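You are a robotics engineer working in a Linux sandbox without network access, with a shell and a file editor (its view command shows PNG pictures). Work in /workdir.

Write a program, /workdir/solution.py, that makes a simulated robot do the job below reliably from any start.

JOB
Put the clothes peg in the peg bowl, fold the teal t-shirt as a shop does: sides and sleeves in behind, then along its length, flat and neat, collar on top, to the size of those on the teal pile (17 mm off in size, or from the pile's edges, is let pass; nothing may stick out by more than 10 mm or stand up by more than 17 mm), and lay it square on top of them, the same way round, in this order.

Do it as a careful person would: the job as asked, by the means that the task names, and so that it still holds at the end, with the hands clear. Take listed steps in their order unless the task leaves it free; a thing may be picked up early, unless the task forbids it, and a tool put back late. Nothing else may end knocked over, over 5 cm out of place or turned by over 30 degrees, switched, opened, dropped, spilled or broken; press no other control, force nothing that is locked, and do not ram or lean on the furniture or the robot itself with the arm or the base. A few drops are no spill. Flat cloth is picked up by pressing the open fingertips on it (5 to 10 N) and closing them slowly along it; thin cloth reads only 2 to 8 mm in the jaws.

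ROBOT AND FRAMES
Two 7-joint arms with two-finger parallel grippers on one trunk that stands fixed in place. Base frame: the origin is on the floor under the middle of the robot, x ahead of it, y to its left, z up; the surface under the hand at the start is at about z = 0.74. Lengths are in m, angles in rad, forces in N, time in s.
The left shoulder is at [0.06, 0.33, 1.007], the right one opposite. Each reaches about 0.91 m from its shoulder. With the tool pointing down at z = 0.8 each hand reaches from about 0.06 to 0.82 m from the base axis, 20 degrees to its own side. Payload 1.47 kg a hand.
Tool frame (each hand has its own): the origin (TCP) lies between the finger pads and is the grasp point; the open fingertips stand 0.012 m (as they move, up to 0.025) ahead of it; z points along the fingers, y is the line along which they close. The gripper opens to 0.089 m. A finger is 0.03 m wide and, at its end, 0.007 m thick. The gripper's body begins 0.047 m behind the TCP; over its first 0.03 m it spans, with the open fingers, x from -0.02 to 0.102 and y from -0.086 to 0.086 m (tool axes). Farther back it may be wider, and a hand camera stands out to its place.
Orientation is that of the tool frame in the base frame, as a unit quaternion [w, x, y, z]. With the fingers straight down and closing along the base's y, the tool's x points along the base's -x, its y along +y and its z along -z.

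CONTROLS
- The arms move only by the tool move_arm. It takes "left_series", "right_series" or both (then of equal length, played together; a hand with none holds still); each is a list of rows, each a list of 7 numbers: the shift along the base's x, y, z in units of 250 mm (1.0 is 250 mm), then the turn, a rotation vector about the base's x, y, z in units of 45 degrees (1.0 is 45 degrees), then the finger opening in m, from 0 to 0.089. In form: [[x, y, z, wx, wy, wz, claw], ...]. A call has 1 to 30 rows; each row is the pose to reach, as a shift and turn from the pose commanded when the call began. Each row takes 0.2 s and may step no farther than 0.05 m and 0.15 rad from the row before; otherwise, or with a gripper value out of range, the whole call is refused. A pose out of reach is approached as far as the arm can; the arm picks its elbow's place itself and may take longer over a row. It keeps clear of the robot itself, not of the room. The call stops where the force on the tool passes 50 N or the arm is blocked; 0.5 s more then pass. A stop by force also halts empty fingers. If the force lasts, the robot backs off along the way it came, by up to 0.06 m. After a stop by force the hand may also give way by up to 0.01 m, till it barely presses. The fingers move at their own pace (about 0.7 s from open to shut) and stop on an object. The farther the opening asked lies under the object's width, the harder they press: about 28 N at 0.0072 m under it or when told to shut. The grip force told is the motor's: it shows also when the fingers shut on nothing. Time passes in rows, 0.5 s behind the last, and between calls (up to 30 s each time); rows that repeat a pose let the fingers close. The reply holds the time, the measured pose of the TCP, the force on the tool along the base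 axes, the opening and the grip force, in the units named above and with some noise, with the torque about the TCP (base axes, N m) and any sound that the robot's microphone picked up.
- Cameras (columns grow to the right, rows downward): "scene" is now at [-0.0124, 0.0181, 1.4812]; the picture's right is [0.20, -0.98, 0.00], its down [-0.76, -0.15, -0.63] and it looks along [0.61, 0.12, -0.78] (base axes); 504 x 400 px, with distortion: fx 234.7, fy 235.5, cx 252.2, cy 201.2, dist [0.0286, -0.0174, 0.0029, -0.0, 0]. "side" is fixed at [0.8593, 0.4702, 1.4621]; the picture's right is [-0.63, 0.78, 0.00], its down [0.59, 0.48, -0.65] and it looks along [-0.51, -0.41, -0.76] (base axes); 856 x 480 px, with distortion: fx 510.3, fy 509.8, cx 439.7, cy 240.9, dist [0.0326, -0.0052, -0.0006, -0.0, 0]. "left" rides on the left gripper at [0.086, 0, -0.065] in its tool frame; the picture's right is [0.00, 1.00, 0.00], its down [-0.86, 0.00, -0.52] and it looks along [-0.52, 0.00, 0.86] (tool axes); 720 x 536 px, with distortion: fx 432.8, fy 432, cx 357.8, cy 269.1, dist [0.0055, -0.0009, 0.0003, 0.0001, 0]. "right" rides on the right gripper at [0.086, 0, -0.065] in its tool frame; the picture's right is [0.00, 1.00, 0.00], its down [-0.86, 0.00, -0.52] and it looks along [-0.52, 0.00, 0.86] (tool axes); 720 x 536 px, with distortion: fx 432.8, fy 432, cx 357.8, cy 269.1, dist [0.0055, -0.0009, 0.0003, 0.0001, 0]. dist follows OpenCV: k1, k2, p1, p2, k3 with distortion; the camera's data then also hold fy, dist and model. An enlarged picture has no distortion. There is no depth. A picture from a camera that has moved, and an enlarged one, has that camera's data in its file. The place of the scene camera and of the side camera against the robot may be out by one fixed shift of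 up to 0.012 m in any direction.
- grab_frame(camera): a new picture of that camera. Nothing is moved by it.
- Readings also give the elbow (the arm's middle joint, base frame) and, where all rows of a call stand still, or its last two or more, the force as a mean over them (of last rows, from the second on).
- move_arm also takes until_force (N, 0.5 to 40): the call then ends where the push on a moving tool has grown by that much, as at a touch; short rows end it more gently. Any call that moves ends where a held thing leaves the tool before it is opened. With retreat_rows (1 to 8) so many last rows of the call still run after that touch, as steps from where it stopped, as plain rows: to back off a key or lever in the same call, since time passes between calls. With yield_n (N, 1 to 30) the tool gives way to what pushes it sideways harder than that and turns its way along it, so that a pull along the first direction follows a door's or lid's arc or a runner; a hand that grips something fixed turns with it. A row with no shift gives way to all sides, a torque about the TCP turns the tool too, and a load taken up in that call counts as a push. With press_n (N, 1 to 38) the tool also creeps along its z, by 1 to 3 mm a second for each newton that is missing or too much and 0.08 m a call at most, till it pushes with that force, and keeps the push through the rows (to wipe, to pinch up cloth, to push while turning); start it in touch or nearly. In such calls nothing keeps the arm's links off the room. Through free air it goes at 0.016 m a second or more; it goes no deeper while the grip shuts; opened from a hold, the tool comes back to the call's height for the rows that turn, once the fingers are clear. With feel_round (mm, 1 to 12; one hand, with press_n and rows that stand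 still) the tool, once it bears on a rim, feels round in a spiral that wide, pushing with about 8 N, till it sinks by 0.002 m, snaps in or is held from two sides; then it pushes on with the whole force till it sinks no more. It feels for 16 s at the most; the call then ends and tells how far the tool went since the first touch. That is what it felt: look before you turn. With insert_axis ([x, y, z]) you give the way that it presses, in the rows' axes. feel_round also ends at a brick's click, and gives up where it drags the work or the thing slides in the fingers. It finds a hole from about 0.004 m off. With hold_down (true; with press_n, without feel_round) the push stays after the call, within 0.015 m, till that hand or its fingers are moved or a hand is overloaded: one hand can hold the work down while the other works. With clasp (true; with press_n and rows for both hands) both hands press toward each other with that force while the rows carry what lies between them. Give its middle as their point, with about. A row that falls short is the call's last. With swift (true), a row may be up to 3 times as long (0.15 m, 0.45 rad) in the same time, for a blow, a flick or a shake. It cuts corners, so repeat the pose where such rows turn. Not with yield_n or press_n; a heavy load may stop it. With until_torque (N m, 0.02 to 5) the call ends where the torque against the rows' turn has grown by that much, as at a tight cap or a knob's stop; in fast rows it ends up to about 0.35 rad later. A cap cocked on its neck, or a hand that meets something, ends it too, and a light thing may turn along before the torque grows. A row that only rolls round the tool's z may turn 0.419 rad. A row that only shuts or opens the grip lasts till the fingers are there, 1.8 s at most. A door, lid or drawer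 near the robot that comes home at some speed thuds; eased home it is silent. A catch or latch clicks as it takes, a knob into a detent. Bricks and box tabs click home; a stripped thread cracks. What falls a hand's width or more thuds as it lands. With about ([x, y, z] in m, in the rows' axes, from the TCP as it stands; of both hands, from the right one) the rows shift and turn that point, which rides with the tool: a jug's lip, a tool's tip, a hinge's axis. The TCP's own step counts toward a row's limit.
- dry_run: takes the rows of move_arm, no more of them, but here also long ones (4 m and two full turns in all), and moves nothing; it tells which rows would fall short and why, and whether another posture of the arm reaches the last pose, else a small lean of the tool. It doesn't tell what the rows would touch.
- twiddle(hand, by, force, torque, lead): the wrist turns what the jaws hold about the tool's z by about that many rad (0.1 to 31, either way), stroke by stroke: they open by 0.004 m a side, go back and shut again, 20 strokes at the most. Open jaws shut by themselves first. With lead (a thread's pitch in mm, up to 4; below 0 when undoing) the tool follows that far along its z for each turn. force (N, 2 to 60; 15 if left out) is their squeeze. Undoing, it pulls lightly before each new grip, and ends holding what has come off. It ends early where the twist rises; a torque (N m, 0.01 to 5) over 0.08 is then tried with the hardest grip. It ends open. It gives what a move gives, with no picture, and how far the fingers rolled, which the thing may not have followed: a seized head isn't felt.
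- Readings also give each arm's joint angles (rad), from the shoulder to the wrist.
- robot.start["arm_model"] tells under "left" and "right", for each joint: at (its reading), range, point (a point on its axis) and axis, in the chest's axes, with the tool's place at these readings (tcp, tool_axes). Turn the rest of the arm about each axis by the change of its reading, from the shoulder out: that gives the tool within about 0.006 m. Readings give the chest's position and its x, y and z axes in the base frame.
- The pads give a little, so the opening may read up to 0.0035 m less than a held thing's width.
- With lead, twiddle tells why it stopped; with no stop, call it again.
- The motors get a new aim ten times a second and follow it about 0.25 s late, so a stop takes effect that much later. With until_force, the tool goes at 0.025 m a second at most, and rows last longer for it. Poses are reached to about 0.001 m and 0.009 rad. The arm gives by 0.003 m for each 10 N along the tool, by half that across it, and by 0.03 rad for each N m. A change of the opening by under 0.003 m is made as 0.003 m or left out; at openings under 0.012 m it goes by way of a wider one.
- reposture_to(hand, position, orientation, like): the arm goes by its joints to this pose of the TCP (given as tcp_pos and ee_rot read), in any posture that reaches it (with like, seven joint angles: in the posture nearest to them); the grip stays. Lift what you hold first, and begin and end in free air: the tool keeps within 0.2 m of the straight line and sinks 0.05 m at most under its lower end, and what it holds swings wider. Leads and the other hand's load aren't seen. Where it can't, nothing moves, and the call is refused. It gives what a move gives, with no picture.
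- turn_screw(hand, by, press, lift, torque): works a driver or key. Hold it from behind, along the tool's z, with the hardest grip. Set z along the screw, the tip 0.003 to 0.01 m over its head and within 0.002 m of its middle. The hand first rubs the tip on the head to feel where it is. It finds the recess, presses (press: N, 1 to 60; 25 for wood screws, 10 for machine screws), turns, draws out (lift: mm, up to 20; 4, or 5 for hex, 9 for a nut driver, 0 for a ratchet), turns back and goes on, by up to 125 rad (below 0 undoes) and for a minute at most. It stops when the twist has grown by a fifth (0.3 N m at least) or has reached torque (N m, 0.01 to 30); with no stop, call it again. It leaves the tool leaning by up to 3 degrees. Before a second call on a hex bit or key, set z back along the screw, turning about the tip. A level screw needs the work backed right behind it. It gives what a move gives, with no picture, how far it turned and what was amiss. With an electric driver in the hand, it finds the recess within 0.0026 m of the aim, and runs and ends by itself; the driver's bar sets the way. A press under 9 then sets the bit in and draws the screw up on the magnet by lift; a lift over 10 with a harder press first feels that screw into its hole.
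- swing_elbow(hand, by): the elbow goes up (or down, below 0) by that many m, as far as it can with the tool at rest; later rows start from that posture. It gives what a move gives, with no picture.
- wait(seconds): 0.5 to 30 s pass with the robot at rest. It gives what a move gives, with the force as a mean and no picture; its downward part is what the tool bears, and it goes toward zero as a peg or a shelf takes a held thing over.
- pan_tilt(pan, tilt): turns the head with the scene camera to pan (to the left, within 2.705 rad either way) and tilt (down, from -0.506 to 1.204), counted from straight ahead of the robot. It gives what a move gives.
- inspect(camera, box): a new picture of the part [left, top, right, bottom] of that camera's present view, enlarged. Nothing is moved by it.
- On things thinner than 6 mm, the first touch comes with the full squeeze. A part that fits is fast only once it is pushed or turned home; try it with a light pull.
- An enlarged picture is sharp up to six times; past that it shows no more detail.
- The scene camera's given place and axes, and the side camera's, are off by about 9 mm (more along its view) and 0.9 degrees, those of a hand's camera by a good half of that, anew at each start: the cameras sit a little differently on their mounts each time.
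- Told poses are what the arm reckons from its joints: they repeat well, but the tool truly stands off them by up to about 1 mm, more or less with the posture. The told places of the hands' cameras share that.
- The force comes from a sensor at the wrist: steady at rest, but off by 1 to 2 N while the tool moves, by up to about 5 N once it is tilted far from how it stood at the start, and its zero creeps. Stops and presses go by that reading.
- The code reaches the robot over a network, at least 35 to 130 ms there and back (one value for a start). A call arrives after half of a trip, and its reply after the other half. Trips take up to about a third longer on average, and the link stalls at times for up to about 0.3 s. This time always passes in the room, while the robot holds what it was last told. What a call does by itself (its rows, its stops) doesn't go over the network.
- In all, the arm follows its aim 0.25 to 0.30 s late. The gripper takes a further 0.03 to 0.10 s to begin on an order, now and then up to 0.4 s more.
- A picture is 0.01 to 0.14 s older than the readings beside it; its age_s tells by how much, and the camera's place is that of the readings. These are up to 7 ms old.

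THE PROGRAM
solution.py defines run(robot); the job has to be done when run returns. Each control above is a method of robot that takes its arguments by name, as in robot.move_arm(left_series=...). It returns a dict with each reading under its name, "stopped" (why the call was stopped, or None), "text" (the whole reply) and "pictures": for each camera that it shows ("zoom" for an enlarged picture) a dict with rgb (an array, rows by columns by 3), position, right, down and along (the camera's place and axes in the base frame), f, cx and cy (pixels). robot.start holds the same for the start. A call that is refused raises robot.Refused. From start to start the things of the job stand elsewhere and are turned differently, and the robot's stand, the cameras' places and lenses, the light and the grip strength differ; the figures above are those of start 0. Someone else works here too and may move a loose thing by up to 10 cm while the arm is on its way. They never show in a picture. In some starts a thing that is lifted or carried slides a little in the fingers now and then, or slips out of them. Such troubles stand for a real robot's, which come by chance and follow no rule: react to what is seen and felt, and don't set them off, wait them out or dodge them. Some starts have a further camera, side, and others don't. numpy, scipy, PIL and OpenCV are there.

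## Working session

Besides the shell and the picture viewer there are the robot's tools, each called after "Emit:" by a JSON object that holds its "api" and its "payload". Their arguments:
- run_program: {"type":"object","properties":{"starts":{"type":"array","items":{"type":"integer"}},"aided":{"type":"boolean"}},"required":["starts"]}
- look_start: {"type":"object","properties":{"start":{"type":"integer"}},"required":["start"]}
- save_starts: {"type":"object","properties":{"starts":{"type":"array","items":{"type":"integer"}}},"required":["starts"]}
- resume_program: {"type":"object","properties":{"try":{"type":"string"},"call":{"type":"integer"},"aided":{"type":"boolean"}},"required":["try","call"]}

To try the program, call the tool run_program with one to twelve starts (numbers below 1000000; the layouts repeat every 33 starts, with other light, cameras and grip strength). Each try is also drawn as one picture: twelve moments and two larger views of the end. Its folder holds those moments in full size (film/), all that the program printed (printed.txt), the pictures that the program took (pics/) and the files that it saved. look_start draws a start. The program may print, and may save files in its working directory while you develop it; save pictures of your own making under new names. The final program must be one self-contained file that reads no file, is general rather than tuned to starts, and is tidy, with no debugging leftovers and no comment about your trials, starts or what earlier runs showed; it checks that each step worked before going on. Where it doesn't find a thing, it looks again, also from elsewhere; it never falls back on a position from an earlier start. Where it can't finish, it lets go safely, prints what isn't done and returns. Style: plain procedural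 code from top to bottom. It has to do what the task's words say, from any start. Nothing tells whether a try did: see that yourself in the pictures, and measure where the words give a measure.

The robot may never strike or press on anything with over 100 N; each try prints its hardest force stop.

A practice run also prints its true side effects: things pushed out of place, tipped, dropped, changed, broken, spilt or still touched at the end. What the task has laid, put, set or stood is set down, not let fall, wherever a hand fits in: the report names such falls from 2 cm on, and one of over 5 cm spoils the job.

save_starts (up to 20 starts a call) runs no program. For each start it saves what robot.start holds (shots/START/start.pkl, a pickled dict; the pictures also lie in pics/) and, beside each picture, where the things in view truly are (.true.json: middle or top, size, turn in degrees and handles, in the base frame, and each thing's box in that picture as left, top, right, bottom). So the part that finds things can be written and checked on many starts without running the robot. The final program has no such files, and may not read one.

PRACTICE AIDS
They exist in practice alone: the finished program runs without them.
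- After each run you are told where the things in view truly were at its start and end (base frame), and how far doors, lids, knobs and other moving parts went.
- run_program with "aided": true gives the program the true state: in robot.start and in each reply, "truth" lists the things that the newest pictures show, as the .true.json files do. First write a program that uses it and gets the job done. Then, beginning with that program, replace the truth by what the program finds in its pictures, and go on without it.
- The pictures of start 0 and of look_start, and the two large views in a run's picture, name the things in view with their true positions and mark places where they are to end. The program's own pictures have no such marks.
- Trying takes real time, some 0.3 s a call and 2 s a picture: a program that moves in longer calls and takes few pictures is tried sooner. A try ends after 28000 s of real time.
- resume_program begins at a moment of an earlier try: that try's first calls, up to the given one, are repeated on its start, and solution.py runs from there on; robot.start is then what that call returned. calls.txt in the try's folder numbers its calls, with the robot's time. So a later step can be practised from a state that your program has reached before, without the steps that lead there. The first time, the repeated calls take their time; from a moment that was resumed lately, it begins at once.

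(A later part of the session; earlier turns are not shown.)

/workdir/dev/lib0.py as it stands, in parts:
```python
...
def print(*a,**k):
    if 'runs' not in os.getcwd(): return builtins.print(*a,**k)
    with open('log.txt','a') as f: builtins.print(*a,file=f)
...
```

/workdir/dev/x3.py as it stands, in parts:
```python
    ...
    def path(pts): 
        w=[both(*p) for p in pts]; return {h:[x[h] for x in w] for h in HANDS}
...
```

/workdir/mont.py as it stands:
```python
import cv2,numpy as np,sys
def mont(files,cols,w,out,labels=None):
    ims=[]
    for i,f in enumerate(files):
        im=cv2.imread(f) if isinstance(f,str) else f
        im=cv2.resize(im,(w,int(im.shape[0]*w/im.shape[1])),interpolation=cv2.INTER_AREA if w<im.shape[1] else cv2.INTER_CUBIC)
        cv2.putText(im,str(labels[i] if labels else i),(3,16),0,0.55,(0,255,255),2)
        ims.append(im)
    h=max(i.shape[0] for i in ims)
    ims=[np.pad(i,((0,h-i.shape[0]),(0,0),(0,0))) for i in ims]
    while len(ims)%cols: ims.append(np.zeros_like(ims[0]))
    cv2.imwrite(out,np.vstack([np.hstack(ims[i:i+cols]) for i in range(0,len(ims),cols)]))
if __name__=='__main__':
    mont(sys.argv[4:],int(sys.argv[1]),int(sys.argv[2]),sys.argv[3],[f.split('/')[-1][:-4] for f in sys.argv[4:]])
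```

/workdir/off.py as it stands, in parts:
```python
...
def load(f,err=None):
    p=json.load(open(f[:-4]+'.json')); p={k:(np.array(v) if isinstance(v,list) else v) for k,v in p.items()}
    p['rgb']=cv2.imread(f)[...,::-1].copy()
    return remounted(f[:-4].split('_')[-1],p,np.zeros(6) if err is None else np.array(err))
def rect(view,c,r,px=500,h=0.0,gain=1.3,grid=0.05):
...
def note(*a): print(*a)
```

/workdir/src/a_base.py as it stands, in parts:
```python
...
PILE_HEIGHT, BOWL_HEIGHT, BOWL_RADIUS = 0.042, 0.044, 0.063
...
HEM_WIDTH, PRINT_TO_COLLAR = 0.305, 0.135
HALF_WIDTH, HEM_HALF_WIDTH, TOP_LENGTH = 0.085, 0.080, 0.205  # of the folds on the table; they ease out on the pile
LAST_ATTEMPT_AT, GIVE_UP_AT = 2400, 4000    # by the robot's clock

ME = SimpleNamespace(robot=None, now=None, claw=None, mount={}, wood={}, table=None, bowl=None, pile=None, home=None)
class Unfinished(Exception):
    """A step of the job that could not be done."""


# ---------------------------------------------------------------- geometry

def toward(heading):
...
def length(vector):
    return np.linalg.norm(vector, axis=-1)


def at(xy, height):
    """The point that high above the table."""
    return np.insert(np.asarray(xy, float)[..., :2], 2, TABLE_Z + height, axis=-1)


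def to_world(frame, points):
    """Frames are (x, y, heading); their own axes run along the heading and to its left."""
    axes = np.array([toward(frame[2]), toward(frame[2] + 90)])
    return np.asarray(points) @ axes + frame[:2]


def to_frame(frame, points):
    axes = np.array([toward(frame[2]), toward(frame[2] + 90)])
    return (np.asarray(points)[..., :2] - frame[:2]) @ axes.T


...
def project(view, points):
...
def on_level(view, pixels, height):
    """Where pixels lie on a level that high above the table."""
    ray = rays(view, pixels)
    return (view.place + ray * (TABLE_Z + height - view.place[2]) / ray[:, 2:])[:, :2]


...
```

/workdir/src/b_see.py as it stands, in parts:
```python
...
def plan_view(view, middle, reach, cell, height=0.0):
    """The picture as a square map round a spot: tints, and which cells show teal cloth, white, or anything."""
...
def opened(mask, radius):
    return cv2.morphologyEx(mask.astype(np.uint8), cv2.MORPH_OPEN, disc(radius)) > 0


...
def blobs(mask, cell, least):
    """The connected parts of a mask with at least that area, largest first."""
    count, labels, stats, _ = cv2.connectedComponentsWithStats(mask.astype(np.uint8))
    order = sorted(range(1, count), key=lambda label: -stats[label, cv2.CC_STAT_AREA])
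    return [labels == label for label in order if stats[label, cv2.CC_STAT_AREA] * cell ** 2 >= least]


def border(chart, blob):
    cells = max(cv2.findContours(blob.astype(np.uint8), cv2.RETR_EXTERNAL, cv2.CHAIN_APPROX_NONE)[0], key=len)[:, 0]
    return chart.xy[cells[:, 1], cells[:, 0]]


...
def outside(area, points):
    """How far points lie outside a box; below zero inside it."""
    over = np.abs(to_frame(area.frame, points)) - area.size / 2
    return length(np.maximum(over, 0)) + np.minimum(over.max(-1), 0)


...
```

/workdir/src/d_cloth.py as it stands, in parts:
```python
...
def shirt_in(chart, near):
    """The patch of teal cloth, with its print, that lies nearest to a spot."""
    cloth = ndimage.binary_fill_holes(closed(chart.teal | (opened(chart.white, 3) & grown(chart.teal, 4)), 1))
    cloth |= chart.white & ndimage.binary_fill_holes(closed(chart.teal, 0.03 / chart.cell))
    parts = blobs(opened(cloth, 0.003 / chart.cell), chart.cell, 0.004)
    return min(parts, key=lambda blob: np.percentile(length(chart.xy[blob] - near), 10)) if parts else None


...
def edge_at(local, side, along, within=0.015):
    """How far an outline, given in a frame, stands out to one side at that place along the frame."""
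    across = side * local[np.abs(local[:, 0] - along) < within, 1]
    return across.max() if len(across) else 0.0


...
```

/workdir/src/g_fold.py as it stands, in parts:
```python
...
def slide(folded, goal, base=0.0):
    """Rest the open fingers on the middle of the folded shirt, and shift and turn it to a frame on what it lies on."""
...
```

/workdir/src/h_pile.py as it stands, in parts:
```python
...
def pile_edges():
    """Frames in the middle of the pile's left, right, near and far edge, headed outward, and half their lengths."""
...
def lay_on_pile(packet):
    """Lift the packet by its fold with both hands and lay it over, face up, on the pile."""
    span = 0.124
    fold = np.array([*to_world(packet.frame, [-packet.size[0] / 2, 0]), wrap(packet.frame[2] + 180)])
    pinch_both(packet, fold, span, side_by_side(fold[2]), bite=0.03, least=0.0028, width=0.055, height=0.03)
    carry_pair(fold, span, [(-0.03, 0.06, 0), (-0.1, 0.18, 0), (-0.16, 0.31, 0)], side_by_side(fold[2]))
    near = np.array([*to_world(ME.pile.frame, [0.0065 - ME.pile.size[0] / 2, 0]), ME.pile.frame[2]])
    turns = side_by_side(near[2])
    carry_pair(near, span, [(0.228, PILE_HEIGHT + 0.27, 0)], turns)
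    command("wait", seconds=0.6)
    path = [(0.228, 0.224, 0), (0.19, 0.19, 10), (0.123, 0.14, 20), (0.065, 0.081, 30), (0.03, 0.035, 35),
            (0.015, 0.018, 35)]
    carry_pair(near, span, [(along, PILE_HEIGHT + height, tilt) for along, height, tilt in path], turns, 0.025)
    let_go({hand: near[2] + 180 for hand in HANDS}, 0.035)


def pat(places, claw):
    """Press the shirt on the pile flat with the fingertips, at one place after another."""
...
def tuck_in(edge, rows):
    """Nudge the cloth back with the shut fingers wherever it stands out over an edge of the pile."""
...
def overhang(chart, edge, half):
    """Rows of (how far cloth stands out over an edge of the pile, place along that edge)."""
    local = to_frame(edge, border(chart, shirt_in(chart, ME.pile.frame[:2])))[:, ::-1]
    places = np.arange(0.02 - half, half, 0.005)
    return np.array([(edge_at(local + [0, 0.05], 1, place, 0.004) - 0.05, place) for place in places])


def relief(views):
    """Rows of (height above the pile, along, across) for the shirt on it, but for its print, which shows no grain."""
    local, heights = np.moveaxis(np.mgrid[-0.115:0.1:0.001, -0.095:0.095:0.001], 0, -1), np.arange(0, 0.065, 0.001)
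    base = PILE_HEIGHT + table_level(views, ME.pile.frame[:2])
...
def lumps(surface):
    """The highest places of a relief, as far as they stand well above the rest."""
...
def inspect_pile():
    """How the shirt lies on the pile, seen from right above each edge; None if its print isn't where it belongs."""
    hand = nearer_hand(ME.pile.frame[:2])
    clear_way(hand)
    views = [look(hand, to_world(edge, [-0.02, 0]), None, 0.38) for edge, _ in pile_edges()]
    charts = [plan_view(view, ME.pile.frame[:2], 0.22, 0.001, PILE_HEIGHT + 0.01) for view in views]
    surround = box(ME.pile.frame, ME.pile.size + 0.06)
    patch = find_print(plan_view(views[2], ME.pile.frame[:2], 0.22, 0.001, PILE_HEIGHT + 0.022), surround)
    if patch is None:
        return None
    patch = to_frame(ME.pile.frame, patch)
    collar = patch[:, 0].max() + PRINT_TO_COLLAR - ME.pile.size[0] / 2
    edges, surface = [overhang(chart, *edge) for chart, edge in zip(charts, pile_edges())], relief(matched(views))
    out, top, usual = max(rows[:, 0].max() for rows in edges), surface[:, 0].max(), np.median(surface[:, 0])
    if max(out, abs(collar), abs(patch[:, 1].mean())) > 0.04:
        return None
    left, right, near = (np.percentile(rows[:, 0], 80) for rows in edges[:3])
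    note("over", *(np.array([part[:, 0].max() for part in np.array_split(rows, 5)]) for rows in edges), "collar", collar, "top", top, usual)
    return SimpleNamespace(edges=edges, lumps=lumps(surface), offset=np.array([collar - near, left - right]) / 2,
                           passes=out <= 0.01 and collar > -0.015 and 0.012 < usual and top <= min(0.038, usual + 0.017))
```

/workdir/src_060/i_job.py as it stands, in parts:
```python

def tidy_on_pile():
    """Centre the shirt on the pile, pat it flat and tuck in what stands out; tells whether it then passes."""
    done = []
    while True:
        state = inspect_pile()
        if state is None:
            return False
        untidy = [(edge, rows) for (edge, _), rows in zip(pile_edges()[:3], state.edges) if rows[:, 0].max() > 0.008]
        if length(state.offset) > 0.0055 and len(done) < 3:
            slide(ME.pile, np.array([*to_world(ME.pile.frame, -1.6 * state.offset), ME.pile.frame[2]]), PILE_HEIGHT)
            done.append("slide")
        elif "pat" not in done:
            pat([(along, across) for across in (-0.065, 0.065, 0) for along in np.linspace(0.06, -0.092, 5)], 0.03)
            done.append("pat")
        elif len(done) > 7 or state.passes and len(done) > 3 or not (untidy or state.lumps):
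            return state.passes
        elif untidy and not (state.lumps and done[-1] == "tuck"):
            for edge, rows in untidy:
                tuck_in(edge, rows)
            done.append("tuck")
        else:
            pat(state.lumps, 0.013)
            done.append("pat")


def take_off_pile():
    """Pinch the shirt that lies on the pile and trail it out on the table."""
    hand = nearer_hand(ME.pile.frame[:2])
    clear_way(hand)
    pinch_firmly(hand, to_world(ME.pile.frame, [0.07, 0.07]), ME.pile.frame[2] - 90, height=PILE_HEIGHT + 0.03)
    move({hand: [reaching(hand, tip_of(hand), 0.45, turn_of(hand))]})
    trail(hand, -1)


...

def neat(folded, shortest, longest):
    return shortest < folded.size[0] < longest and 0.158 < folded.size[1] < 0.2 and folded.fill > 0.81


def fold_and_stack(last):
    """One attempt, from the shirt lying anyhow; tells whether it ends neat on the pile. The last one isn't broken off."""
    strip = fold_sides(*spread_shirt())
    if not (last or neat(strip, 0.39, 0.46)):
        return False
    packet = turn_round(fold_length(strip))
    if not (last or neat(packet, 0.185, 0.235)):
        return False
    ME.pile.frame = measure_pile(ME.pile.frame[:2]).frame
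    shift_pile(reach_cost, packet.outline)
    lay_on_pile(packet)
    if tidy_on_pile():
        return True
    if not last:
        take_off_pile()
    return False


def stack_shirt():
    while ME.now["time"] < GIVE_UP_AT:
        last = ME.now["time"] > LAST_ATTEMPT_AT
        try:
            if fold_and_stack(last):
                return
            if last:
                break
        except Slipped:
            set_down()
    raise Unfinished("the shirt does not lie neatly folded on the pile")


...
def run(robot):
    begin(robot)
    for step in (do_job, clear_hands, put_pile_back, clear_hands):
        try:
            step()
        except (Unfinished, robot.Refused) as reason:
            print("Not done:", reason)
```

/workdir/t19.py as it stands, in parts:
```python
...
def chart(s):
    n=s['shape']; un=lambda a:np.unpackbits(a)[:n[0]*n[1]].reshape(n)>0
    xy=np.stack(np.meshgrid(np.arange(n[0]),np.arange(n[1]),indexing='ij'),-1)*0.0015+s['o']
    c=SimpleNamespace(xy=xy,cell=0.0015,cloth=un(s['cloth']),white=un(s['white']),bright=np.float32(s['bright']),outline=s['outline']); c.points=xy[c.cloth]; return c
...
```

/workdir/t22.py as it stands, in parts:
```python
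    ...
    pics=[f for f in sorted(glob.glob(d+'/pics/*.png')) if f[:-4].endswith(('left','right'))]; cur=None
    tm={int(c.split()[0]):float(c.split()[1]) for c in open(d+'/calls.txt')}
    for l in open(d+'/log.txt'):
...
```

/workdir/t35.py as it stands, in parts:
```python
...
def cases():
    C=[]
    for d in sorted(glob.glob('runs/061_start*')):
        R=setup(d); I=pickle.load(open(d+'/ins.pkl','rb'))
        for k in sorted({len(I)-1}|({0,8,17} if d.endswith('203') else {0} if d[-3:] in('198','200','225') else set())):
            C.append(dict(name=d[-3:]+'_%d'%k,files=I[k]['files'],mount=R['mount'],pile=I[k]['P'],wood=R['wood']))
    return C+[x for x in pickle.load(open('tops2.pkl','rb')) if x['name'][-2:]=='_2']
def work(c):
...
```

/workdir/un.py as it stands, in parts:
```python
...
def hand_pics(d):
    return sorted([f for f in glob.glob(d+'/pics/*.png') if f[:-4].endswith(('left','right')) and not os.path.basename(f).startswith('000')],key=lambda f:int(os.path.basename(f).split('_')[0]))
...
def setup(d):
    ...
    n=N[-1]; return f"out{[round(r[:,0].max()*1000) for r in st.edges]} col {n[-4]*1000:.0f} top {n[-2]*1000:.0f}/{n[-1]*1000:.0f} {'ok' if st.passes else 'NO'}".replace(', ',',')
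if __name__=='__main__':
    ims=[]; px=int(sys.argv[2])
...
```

View /workdir/v/a.png

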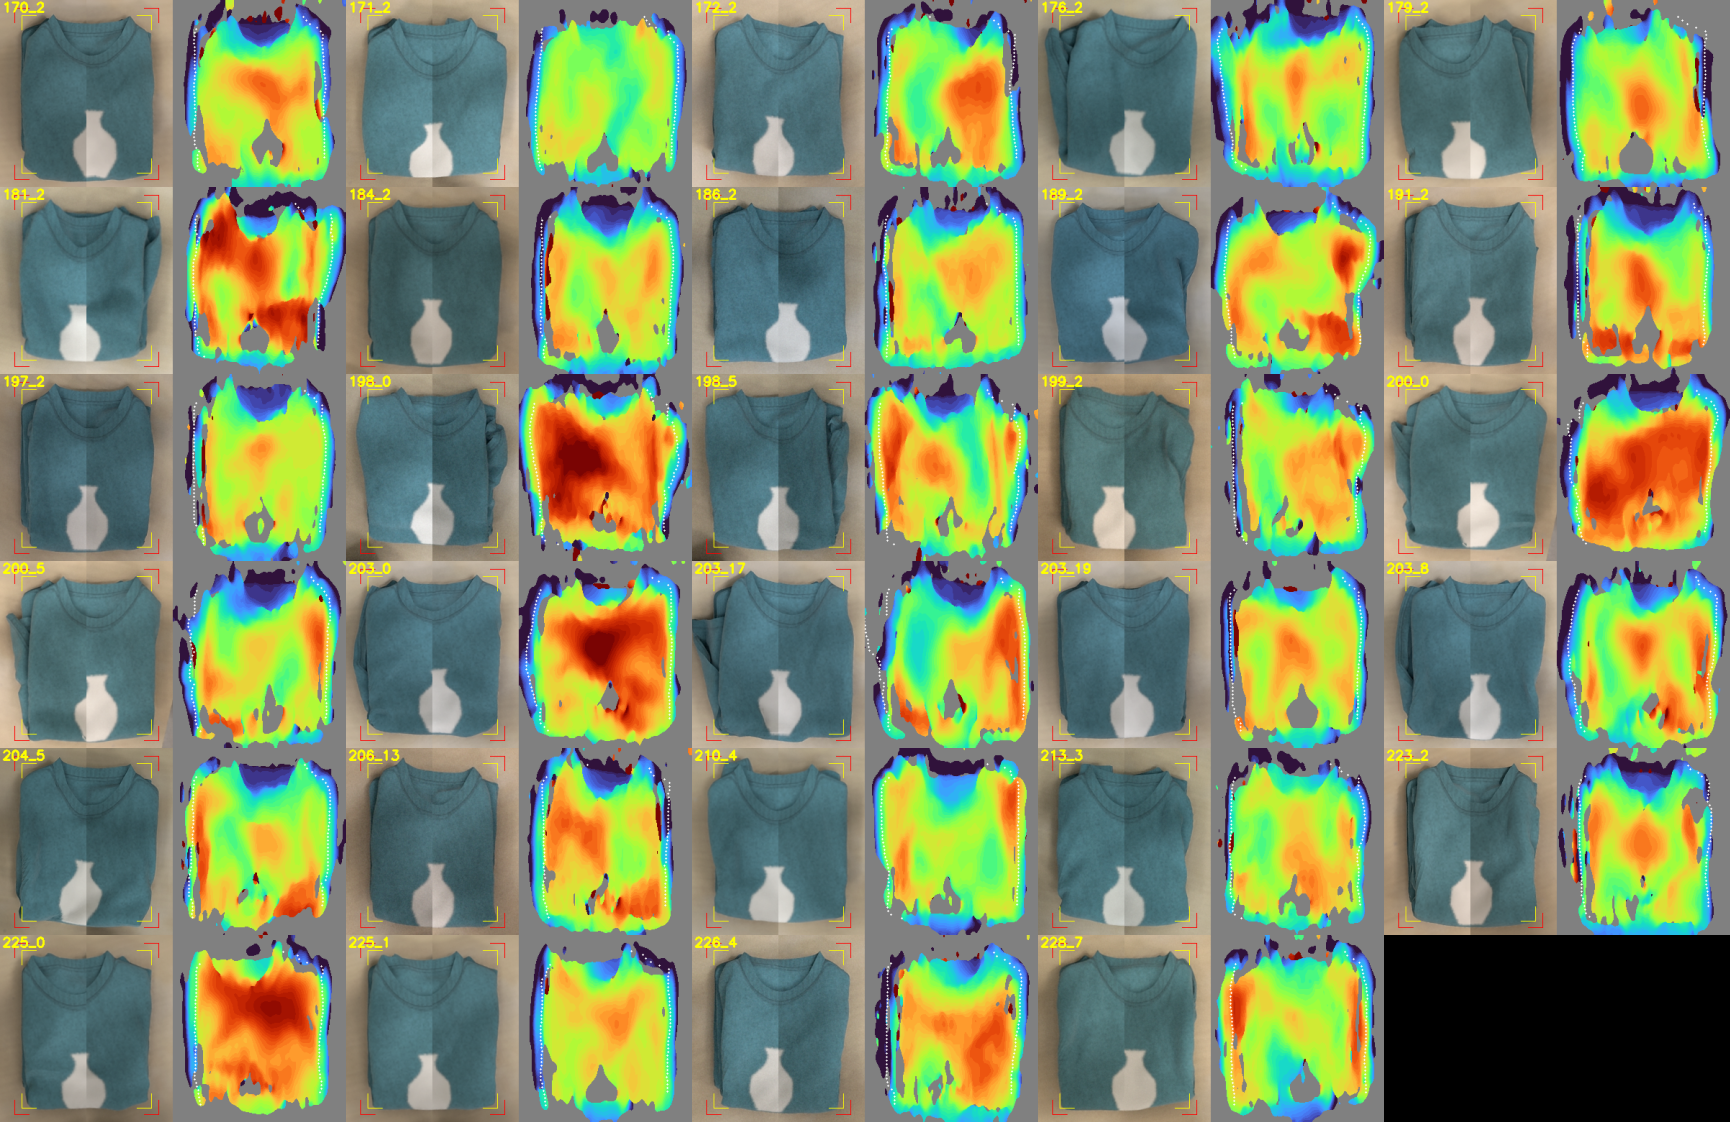

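```bash
cd /workdir; cat > t37.py <<'EOF'
from un import *
ims=[]
for n,k in (('200_5',0),('200_0',0),('198_5',1),('203_17',0)):
    c=pickle.load(open(f'v/case_{n}.pkl','rb')); ME.wood=dict(c['wood']); f=c['files'][k]; v=load(f,c['mount'][f[:-4].split('_')[-1]]); P=c['pile']
    ch=plan_view(v,P.frame[:2],0.16,0.001,0.052); m=shirt_in(ch,P.frame[:2]); print(n,ME.wood, np.median(ch.green[m]),np.median(ch.blue[m]))
    uv=project(v,at(ch.xy,0.052)).astype(np.float32); im=cv2.remap(v.rgb[...,::-1].copy(),uv,None,cv2.INTER_CUBIC)
    mk=np.uint8(np.dstack([ch.teal*255,m*255,ch.white*255])); g=cv2.applyColorMap(np.uint8(np.clip(ch.green*255,0,255)),cv2.COLORMAP_TURBO)
    ims.append(np.vstack([x[::-1,::-1] for x in(im,mk,g)]))
cv2.imwrite('v/a.png',np.hstack(ims))
EOF
python3 t37.py
```

```text
200_5 {'left': array([-0.10454798, -0.27127075,  5.2173476 ], dtype=float32), 'right': array([-0.15342951, -0.37731647,  5.2085996 ], dtype=float32)} 0.58195615 0.8537849
200_0 {'left': array([-0.10454798, -0.27127075,  5.2173476 ], dtype=float32), 'right': array([-0.1535883, -0.3776679,  5.191662 ], dtype=float32)} 0.57957363 0.8496378
198_5 {'left': array([-0.10826588, -0.3036952 ,  4.9531837 ], dtype=float32), 'right': array([-0.09230375, -0.26958895,  4.919062  ], dtype=float32)} 0.5870769 0.8662006
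203_17 {'left': array([-0.15549207, -0.35185242,  5.2154207 ], dtype=float32), 'right': array([-0.10485554, -0.26292515,  5.132259  ], dtype=float32)} 0.58781374 0.8611957
```

View /workdir/v/a.png

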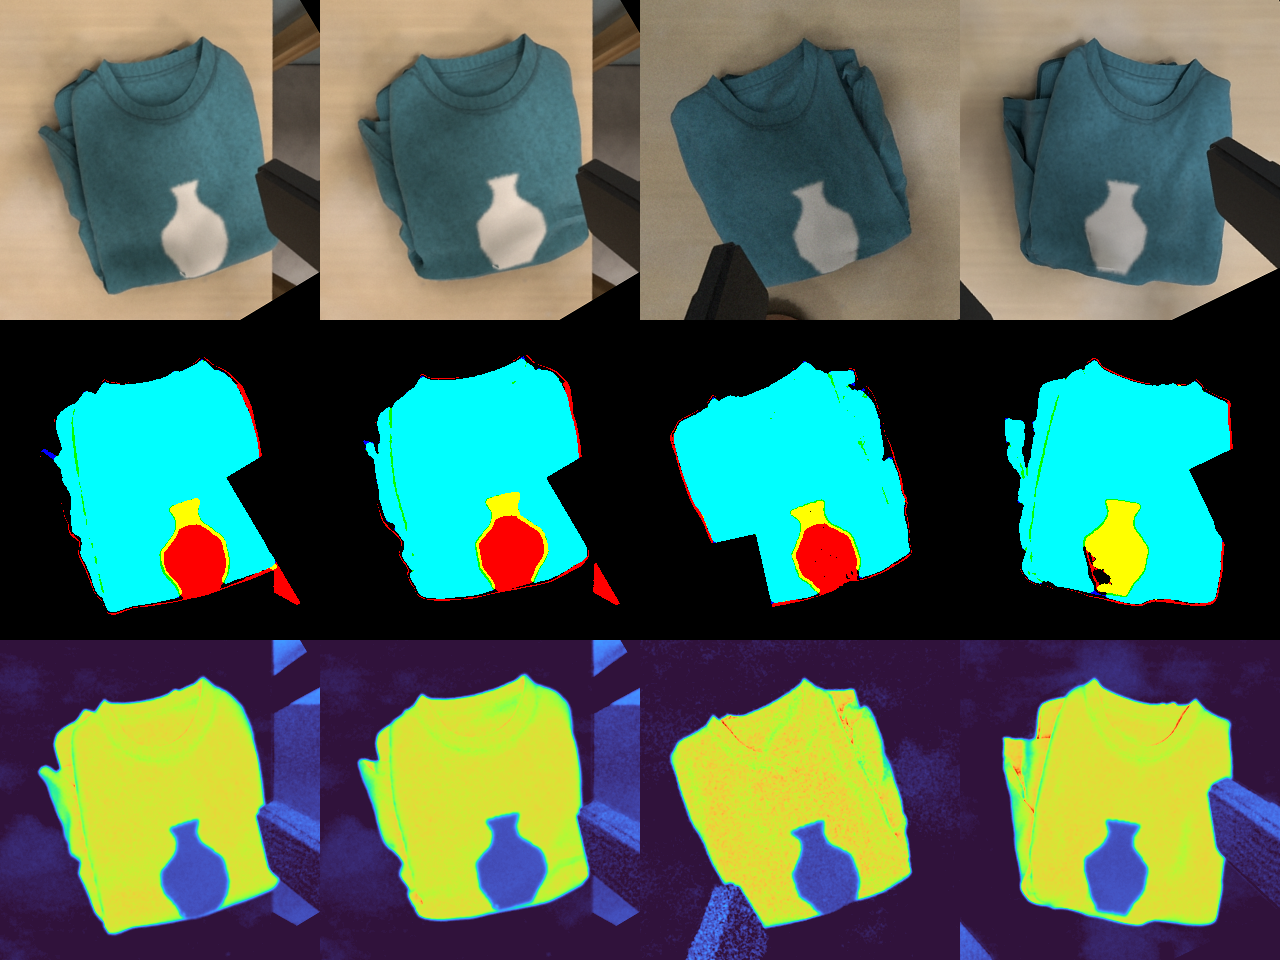

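```bash
cd /workdir; cat > t38.py <<'EOF'
from un import *
from multiprocessing import Pool
def over2(chart, edge, half, thr):
    cloth = blobs(opened((chart.green > thr) & chart.seen & (outside(ME.pile,chart.xy)<0.06), 1), chart.cell, 0)[0]
    local = to_frame(edge, border(chart, cloth))[:, ::-1]
    places = np.arange(0.02 - half, half, 0.005)
    return np.array([(edge_at(local + [0, 0.05], 1, place, 0.004) - 0.05, place) for place in places])
def cases():
    C=[]
    for d in sorted(glob.glob('runs/061_start*')):
        R=setup(d); I=pickle.load(open(d+'/ins.pkl','rb'))
        for k in range(len(I)): C.append(dict(name=d[-3:]+'_%d'%k,files=I[k]['files'],mount=R['mount'],pile=I[k]['P'],wood=R['wood']))
    return C+pickle.load(open('tops2.pkl','rb'))
def work(c):
    vs=[load(f,c['mount'][f[:-4].split('_')[-1]]) for f in c['files']]; ME.pile=c['pile']; ME.wood=dict(c['wood'])
    ch=[plan_view(view, ME.pile.frame[:2], 0.22, 0.001, PILE_HEIGHT + 0.01) for view in vs]
    return c['name'],[overhang(x,*e) for x,e in zip(ch,pile_edges())],[over2(x,*e,0.33) for x,e in zip(ch,pile_edges())]
if __name__=='__main__':
    cv2.setNumThreads(1)
    with Pool(2) as p: O=p.map(work,cases(),1)
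    pickle.dump(O,open('overs.pkl','wb')); last=None; D=[]
    for n,a,b in O:
        if n[:3]!=last: print('\n'+n[:3],end=' '); last=n[:3]
        D+=[np.median(y[:,0]-x[:,0]) for x,y in zip(a,b)]
        print('|',','.join(str(round(r[:,0].max()*1000)) for r in b[:3]),'r'+str(max(round((r[:,0].max()-np.median(r[:,0]))*1000) for r in b[:2])),end=' ')
    print('\nbias',np.percentile(D,[10,50,90])*1000)
EOF
time OMP_NUM_THREADS=1 OPENBLAS_NUM_THREADS=1 python3 t38.py
```

```text
198 | 16,14,0 r16 | 18,14,1 r17 | 19,18,8 r14 | 13,9,10 r10 | 20,8,9 r8 | 10,7,6 r6 
199 | -1,1,1 r8 | 0,2,7 r10 | 0,6,5 r10 
200 | 18,15,4 r14 | 22,18,8 r18 | 19,15,14 r16 | 23,13,14 r19 | 22,13,16 r19 | 19,12,12 r15 
203 | 19,4,2 r9 | 19,16,6 r10 | 20,18,10 r10 | 15,14,6 r8 | 14,14,7 r7 | 10,14,6 r8 | 14,12,6 r6 | 15,18,6 r6 | 15,14,8 r6 | 28,21,7 r14 | 28,24,14 r14 | 29,18,10 r22 | 28,22,16 r19 | 29,16,8 r21 | 30,20,13 r18 | 31,16,12 r23 | 31,20,14 r22 | 31,14,11 r22 | 2,0,4 r3 | 3,-1,8 r3 
204 | 10,11,4 r5 | 11,13,15 r5 | 11,10,12 r5 | 7,9,9 r4 | 11,7,12 r4 | 7,9,7 r5 
206 | 20,4,5 r21 | 15,13,23 r15 | 18,12,25 r15 | 14,12,21 r13 | 14,11,21 r14 | 12,14,23 r12 | 13,14,23 r12 | 12,14,23 r11 | 11,15,22 r11 | -3,3,7 r6 | -3,3,13 r6 | -3,2,6 r5 | -3,2,11 r6 | -2,1,7 r5 
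210 | 6,14,3 r9 | 6,14,6 r5 | 7,13,6 r5 | 7,11,7 r5 | 7,5,6 r6 
213 | 3,3,9 r8 | 3,4,8 r7 | 5,5,12 r8 | 3,4,8 r8 
223 | -1,3,2 r10 | -1,2,6 r3 | -2,5,10 r5 
225 | 0,0,3 r3 | -1,1,5 r3 
226 | 0,-1,4 r3 | 0,2,9 r5 | 1,3,9 r7 | 0,6,9 r9 | -1,8,9 r7 
228 | 8,15,4 r6 | 7,18,9 r7 | 10,18,6 r8 | 1,14,5 r7 | 12,18,7 r8 | 4,13,7 r6 | 10,13,6 r7 | 3,9,6 r3 
170 | 1,0,10 r2 | 1,3,16 r2 | 0,3,14 r2 
171 | 3,13,2 r4 | 6,11,-1 r5 | 7,13,7 r5 
172 | 2,1,6 r3 | 2,1,9 r3 | 2,2,6 r4 
176 | 16,9,2 r7 | 17,10,5 r6 | 21,11,9 r9 
179 | 8,2,3 r6 | 7,3,4 r6 | 9,3,9 r6 
181 | 0,16,1 r11 | 0,16,2 r11 | 2,14,3 r10 
184 | -1,6,1 r4 | -1,3,7 r1 | -1,6,14 r4 
186 | 3,4,6 r3 | 4,4,10 r3 | 4,5,4 r3 
189 | 0,23,2 r16 | 5,18,6 r15 | 11,13,7 r14 | 8,10,6 r9 | 4,10,9 r9 
191 | 1,2,3 r7 | 2,4,11 r6 | 2,4,6 r6 
197 | 1,2,-1 r4 | 1,1,3 r2 | 1,3,10 r4 
bias [0.853252   0.99401814 1.34223943]
real	0m30.927s
user	0m52.329s
sys	0m8.038s
```

```bash
cd /workdir; grep -h "] box" runs/060_start*/log.txt runs/059_start*/log.txt | python3 -c "
import sys,re,numpy as np
B=np.array([[float(x) for x in re.findall(r'[-\d.]+',l.split('box')[1])] for l in sys.stdin]); 
for m in (B[:,3]>.3,B[:,3]<.3): print(m.sum(),np.round(np.percentile(B[m][:,3:],[0,5,25,50,75,95,100],axis=0).T,3).tolist())"; grep -vE "s (move_arm|reposture_to|grab_frame|pan_tilt|wait)$" runs/061_start223/calls.txt | head; cat > un5.py <<'EOF'
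"""un5.py DIR first last px cols: the hand pictures of a run"""
from un import *
d=sys.argv[1]; T={int(l.split()[0]):l.split()[1] for l in open(d+'/calls.txt')}; ims=[]; px=int(sys.argv[4])
for f in hand_pics(d):
    n=int(os.path.basename(f).split('_')[0])
    if int(sys.argv[2])<=n<=int(sys.argv[3]):
        v=load(f); c=on_level(v,[v.lens[:2,2]],0)[0]; im,_=rect(v,c,0.3,px,0.005,grid=0); cv2.putText(im,f'{n}{f.split("_")[-1][0]} {c[0]:.2f},{c[1]:.2f}',(2,12),0,0.4,(0,255,255),1); ims.append(im)
c=int(sys.argv[5]); ims+=[ims[0]*0]*(-len(ims)%c); cv2.imwrite('v/a.png',np.vstack([np.hstack(ims[i:i+c]) for i in range(0,len(ims),c)]))
EOF
python3 un5.py runs/061_start223 55 770 140 11
```

```text
63 [[0.407, 0.409, 0.422, 0.431, 0.434, 0.438, 0.44], [0.158, 0.16, 0.172, 0.176, 0.18, 0.185, 0.21], [0.762, 0.871, 0.884, 0.898, 0.914, 0.931, 0.937]]
78 [[0.191, 0.197, 0.209, 0.214, 0.221, 0.227, 0.23], [0.163, 0.164, 0.173, 0.181, 0.185, 0.19, 0.196], [0.784, 0.817, 0.839, 0.863, 0.885, 0.916, 0.934]]
```

View /workdir/v/a.png

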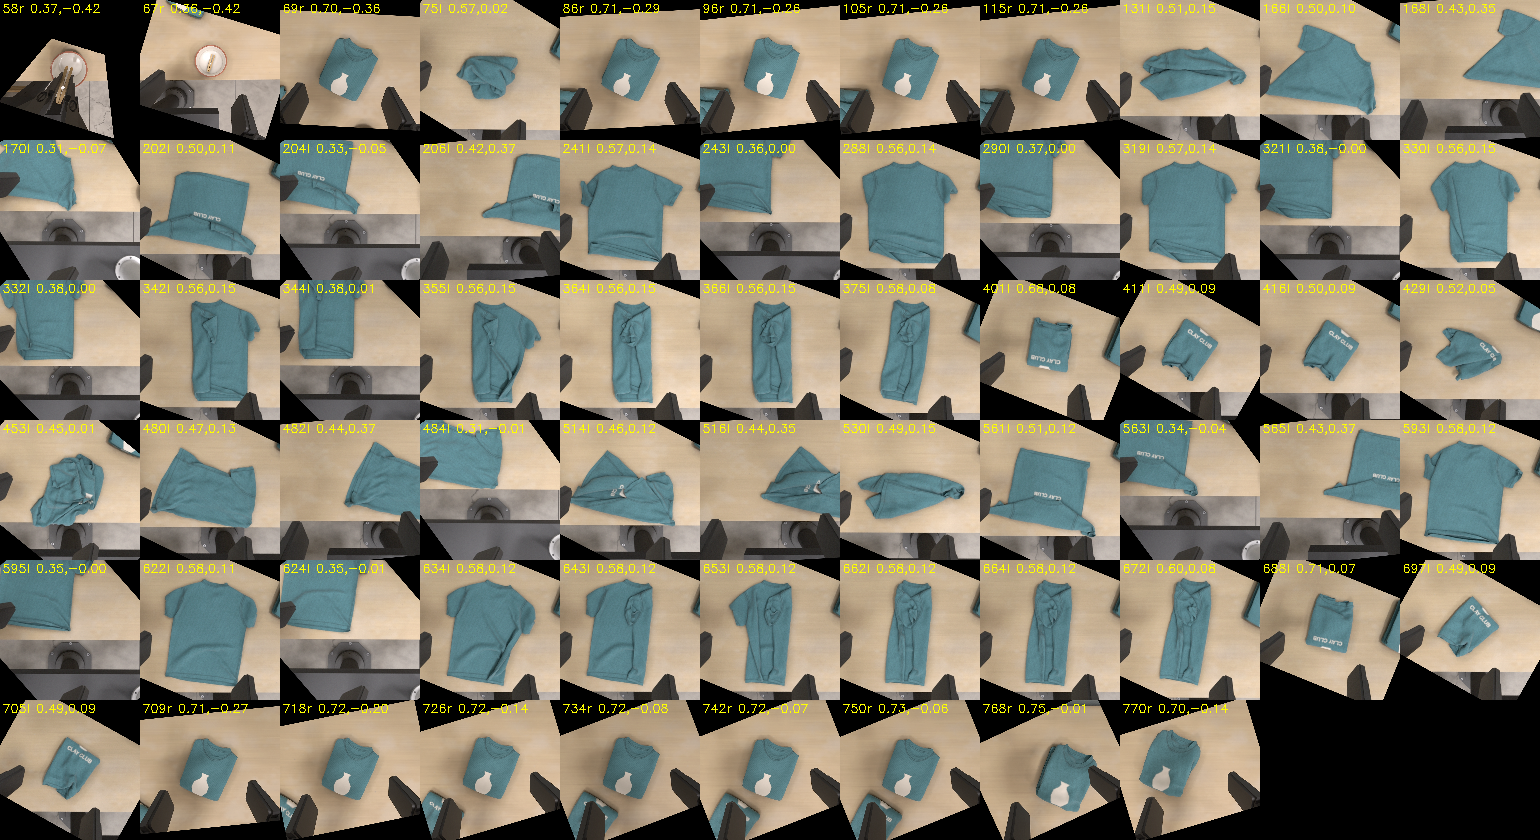

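```bash
cd /workdir; cat > t39.py <<'EOF'
from off import *
O={n:b for n,a,b in pickle.load(open('overs.pkl','rb'))}
pk={'170':178,'171':189,'172':179,'176':176,'179':183,'181':164,'184':181,'186':179,'189':177,'191':163,'197':168,'198':176,'199':170,'200':179,'203':166,'204':184,'206':175,'210':180,'213':179,'223':170,'225':174,'226':168,'228':185}
for f in sorted(glob.glob('v/case_*.pkl')):
    c=pickle.load(open(f,'rb')); M=np.array([cv2.GaussianBlur(np.float32(m),(0,0),sigmaX=2.5,sigmaY=7) for m in c['vol']]); H=M.argmax(0); best=M.max(0)
    sure=best>0.35*np.median(best[130:200,60:180]); up=opened(sure&(H>=9)&(H<50),3); half=c['pile'].size[1]*500; o=c['name']+f' pk {pk[c["name"][:3]]}'; W=0
    for side,rows in zip((1,-1),O[c['name']]):
        al=np.round(-side*rows[:,1]*1000).astype(int); e=np.array([ (np.max(side*(np.nonzero(up[130+a])[0]-120)) if up[130+a].any() else 0)-half for a in al])
        col=rows[:,0]*1000-1; m=(al>-85)&(al<60); W=W+np.percentile(e[m],85)
        o+=f' | col {np.median(col[m]):4.0f} {col.max():3.0f} st {np.median(e[m]):4.0f} {np.percentile(e[m],85):3.0f} min {np.percentile(e[m],15):3.0f}'
    print(o,'| W',round(W+2*half))
EOF
python3 t39.py
```

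```text
170_2 pk 178 | col   -1  -1 st    2   6 min -15 | col    1   2 st    1   9 min -13 | W 197
171_2 pk 189 | col    3   6 st    5  12 min  -1 | col    8  12 st   11  13 min   8 | W 207
172_2 pk 179 | col   -1   1 st    5   9 min  -3 | col   -3   1 st    0   5 min -16 | W 194
176_2 pk 176 | col   10  20 st    9  22 min -16 | col    5  10 st   11  14 min   8 | W 215
179_2 pk 183 | col    7   8 st    7  12 min   5 | col   -4   2 st  -15   6 min -19 | W 198
181_2 pk 164 | col   -1   1 st    9   9 min -19 | col    0  13 st    9  22 min -23 | W 211
184_2 pk 181 | col   -2  -2 st   -6  -3 min -18 | col    2   5 st   11  13 min   7 | W 190
186_2 pk 179 | col    0   3 st    2   7 min -12 | col    1   4 st   10  12 min   9 | W 199
189_2 pk 177 | col    8  10 st   12  19 min   7 | col   -2  12 st    0  19 min  -4 | W 220
191_2 pk 163 | col   -0   1 st   -8  -1 min -17 | col   -4   3 st    5   6 min   3 | W 185
197_2 pk 168 | col   -1  -0 st  -17  -3 min -22 | col   -1   2 st    8  10 min   2 | W 189
198_0 pk 176 | col    4  15 st   14  25 min   7 | col    5  13 st   10  20 min  -5 | W 225
198_5 pk 176 | col    3   9 st   14  21 min   6 | col    3   6 st    8  15 min  -3 | W 218
199_2 pk 170 | col   -3  -1 st  -18 -16 min -25 | col   -6   5 st    3  15 min  -3 | W 181
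200_0 pk 179 | col   11  17 st    2  10 min  -2 | col    1  14 st    6  19 min   3 | W 211
200_5 pk 179 | col    7  18 st    2  11 min  -5 | col    4  11 st   11  18 min  10 | W 210
203_0 pk 166 | col   13  18 st    5   9 min  -5 | col    1   3 st    7   8 min   5 | W 199
203_17 pk 166 | col   15  30 st   -7  -2 min -16 | col   12  13 st   19  20 min  17 | W 198
203_19 pk 166 | col   -0   2 st  -11  -9 min -19 | col   -5  -2 st    1   3 min   0 | W 176
203_8 pk 166 | col   11  14 st    7  18 min  -3 | col    7  13 st   14  18 min   7 | W 216
204_5 pk 184 | col    4   6 st    7  10 min   3 | col    5   8 st   14  15 min   5 | W 207
206_13 pk 175 | col   -5  -3 st    7   7 min   5 | col   -4   0 st   -1   2 min -20 | W 189
210_4 pk 180 | col    2   6 st   10  13 min  -1 | col    4   4 st   13  14 min  12 | W 207
213_3 pk 179 | col    0   2 st    3   7 min   2 | col   -4   3 st    2   4 min  -0 | W 193
223_2 pk 170 | col   -4  -3 st   -1   6 min -21 | col   -1   4 st   -0   4 min  -0 | W 192
225_0 pk 174 | col   -2  -1 st    7   9 min -13 | col   -4  -1 st    4   7 min   4 | W 196
225_1 pk 174 | col   -2  -2 st  -11   5 min -19 | col   -2   0 st    4   5 min   4 | W 192
226_4 pk 168 | col   -2  -2 st  -12  -7 min -26 | col    0   7 st   10  11 min   4 | W 186
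228_7 pk 185 | col    0   2 st   15  18 min   7 | col    5   8 st   12  14 min  11 | W 214
```

```bash
cd /workdir; cp -r src src_061; python3 - <<'EOF'
def sub(f,a,b):
    s=open('src/'+f).read(); assert s.count(a)==1,(f,a,s.count(a)); open('src/'+f,'w').write(s.replace(a,b))
sub('a_base.py','''HALF_WIDTH, HEM_HALF_WIDTH, TOP_LENGTH = 0.085, 0.080, 0.205''','''HALF_WIDTH, HEM_HALF_WIDTH, TOP_LENGTH = 0.085, 0.077, 0.205''')
sub('a_base.py','''LAST_ATTEMPT_AT, GIVE_UP_AT = 2400, 4000    # by the robot's clock
''','''SHIRT_THICKNESS = 0.021                     # of one on the pile
MAY_DIFFER, MAY_STICK_OUT, MAY_STAND_UP = 0.017, 0.010, 0.017
LAST_ATTEMPT_AT, GIVE_UP_AT = 3000, 4200    # by the robot's clock
''')
sub('a_base.py','''    """A step of the job that could not be done."""
''','''    """A step of the job that could not be done."""


SHAPELESS = (ValueError, IndexError, TypeError)  # raised in measuring an outline that lacks the part looked for
''')
sub('h_pile.py','''    """Rows of (how far cloth stands out over an edge of the pile, place along that edge)."""
    local = to_frame(edge, border(chart, shirt_in(chart, ME.pile.frame[:2])))[:, ::-1]
    places = np.arange(0.02 - half, half, 0.005)
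    return np.array([(edge_at(local + [0, 0.05], 1, place, 0.004) - 0.05, place) for place in places])
''','''    """Rows of (how far cloth stands out over an edge of the pile, place along that edge).

    Cloth that droops takes on the table's colour, so a faint tint counts; that makes it look a cell larger.
    """
    cloth = opened(chart.seen & (chart.green > 0.33) & (outside(ME.pile, chart.xy) < 0.06), 1)
    local = to_frame(edge, border(chart, blobs(cloth, chart.cell, 0)[0]))[:, ::-1]
    places = np.arange(0.02 - half, half, 0.005)
    return np.array([(edge_at(local + [0, 0.05], 1, place, 0.004) - 0.05 - chart.cell, place) for place in places])
''')
s=open('src/h_pile.py').read(); i=s.index('    out, top, usual = max(rows')
s=s[:i]+'''    out, top, usual = np.array([rows[:, 0].max() for rows in edges]), surface[:, 0].max(), np.median(surface[:, 0])
    if max(*out, abs(collar), abs(patch[:, 1].mean())) > 0.04 or usual < 0.55 * SHIRT_THICKNESS:
        return None
    oversize = max(out[0] + out[1], out[2] + collar)
    bulge = max(out[side] - np.median(edges[side][:, 0]) for side in (0, 1))
    left, right, near = (np.percentile(rows[:, 0], 80) for rows in edges[:3])
    note("over", out, bulge, oversize, "collar", collar, "top", top, usual)
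    return SimpleNamespace(edges=edges, lumps=lumps(surface), offset=np.array([collar - near - 0.004, left - right]) / 2,
                           misshapen=oversize > MAY_DIFFER + 0.002 or bulge > MAY_STICK_OUT + 0.002,
                           margin=min(MAY_DIFFER - max(oversize, -collar), MAY_STICK_OUT - max(*out, bulge),
                                      MAY_STAND_UP + min(usual, SHIRT_THICKNESS) - top))
'''
open('src/h_pile.py','w').write(s)
sub('h_pile.py','''    """How the shirt lies on the pile, seen from right above each edge; None if its print isn't where it belongs."""''',
'''    """How the shirt lies on the pile, seen from right above each edge; None if it is far from lying right.

    The margin is by how much it keeps within the nearest of the job's limits.
    """''')
sub('h_pile.py','0.0065 - ME.pile.size[0] / 2','0.009 - ME.pile.size[0] / 2')
s=open('src/i_job.py').read(); i=s.index('def tidy_on_pile'); j=s.index('def take_off_pile')
s=s[:i]+'''def tidy_on_pile(last):
    """Centre the shirt on the pile, pat it flat and tuck in what stands out; tells whether it then keeps the limits."""
    done = []
    while True:
        state = inspect_pile()
        if state is None or state.misshapen and not (last or done):
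            return False
        untidy = [(edge, rows) for (edge, _), rows in zip(pile_edges()[:3], state.edges) if rows[:, 0].max() > 0.008]
        if length(state.offset) > 0.0055 and len(done) < 3:
            slide(ME.pile, np.array([*to_world(ME.pile.frame, -1.6 * state.offset), ME.pile.frame[2]]), PILE_HEIGHT)
            done.append("slide")
        elif "pat" not in done:
            pat([(along, across) for across in (-0.065, 0.065, 0) for along in np.linspace(0.06, -0.092, 5)], 0.03)
            done.append("pat")
        elif len(done) > 7 or state.margin > 0.004 - 0.0008 * min(len(done), 5) or not (untidy or state.lumps):
            return state.margin > -0.0001
        elif untidy and not (state.lumps and done[-1] == "tuck"):
            for edge, rows in untidy:
                tuck_in(edge, rows)
            done.append("tuck")
        else:
            pat(state.lumps, 0.013)
            done.append("pat")


'''+s[j:]
open('src/i_job.py','w').write(s)
sub('i_job.py','''def neat(folded, shortest, longest):
    return shortest < folded.size[0] < longest and 0.158 < folded.size[1] < 0.2 and folded.fill > 0.81
''','''def neat(folded, least, most):
    return np.all((least < folded.size) & (folded.size < most)) and folded.fill > 0.81
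''')
sub('i_job.py','neat(strip, 0.39, 0.46)','neat(strip, (0.39, 0.158), (0.46, 0.2))')
sub('i_job.py','neat(packet, 0.185, 0.235)','neat(packet, (0.185, 0.165), (0.235, 0.2))')
sub('i_job.py','if tidy_on_pile():','if tidy_on_pile(last):')
sub('i_job.py','except Slipped:','except (Slipped, *SHAPELESS):')
sub('i_job.py','except (Unfinished, robot.Refused) as reason:','except (Unfinished, robot.Refused, *SHAPELESS) as reason:')
EOF
cat > t40.py <<'EOF'
from t38 import *
import off
def work(c):
    vs=[load(f,c['mount'][f[:-4].split('_')[-1]]) for f in c['files']]; ME.pile=c['pile']; ME.wood=dict(c['wood'])
    off.note=lambda *a:0; off.clear_way=lambda h:0; it=iter(vs); off.look=lambda *a:next(it); st=inspect_pile()
    return c['name'],'None' if st is None else f"{'X' if st.misshapen else ''}{st.margin*1000:.1f} ({st.offset[0]*1000:.0f},{st.offset[1]*1000:.0f})"
if __name__=='__main__':
    cv2.setNumThreads(1); C=cases(); C=[c for k,c in enumerate(C) if c['name'].endswith('_0') or k+1==len(C) or C[k+1]['name'].endswith('_0') or c['name'] in('203_18','206_9')]
    with Pool(2) as p: O=p.map(work,C,1)
    print(' | '.join(n+' '+r for n,r in O))
EOF
OMP_NUM_THREADS=1 OPENBLAS_NUM_THREADS=1 python3 t40.py
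```

```text
198_0 X-11.4 (4,0) | 198_5 0.6 (-2,2) | 199_0 -11.0 (-0,1) | 199_2 0.1 (-2,-2) | 200_0 X-14.3 (3,2) | 200_5 X-12.4 (-6,1) | 203_0 X-8.2 (4,7) | 203_18 -2.0 (-2,1) | 203_19 3.4 (-4,1) | 204_0 -1.9 (-3,-1) | 204_5 1.0 (-4,-1) | 206_0 X-20.9 (14,7) | 206_9 -4.0 (-3,-2) | 206_13 4.0 (-4,-1) | 210_0 -3.3 (-4,-3) | 210_4 2.1 (-6,1) | 213_0 -3.0 (-11,2) | 213_3 1.5 (-7,-0) | 223_0 -6.0 (2,-2) | 223_2 1.0 (-5,-3) | 225_0 -3.0 (-4,0) | 225_1 6.4 (-6,-1) | 226_0 -13.0 (1,0) | 226_4 2.1 (-5,-4) | 228_0 X-3.9 (-3,-3) | 228_7 2.4 (-5,-3) | 170_0 -7.0 (-5,1) | 170_2 X-3.4 (-5,-1) | 171_0 -1.8 (-7,-5) | 171_2 -1.5 (-11,-3) | 172_0 -7.0 (-5,1) | 172_2 3.0 (-6,1) | 176_0 X-6.4 (3,4) | 176_2 X-13.0 (-2,4) | 179_0 -1.0 (-5,5) | 179_2 1.7 (-9,5) | 181_0 -4.7 (1,-7) | 181_2 -3.0 (-4,-6) | 184_0 -1.1 (7,-3) | 184_2 -3.1 (-6,-3) | 186_0 -3.0 (-4,-1) | 186_2 3.8 (-4,-0) | 189_0 X-12.3 (4,-11) | 189_12 1.0 (-3,-1) | 191_0 -3.0 (2,1) | 191_2 2.0 (0,1) | 197_0 1.4 (5,-0) | 197_2 0.7 (-4,-1)
```

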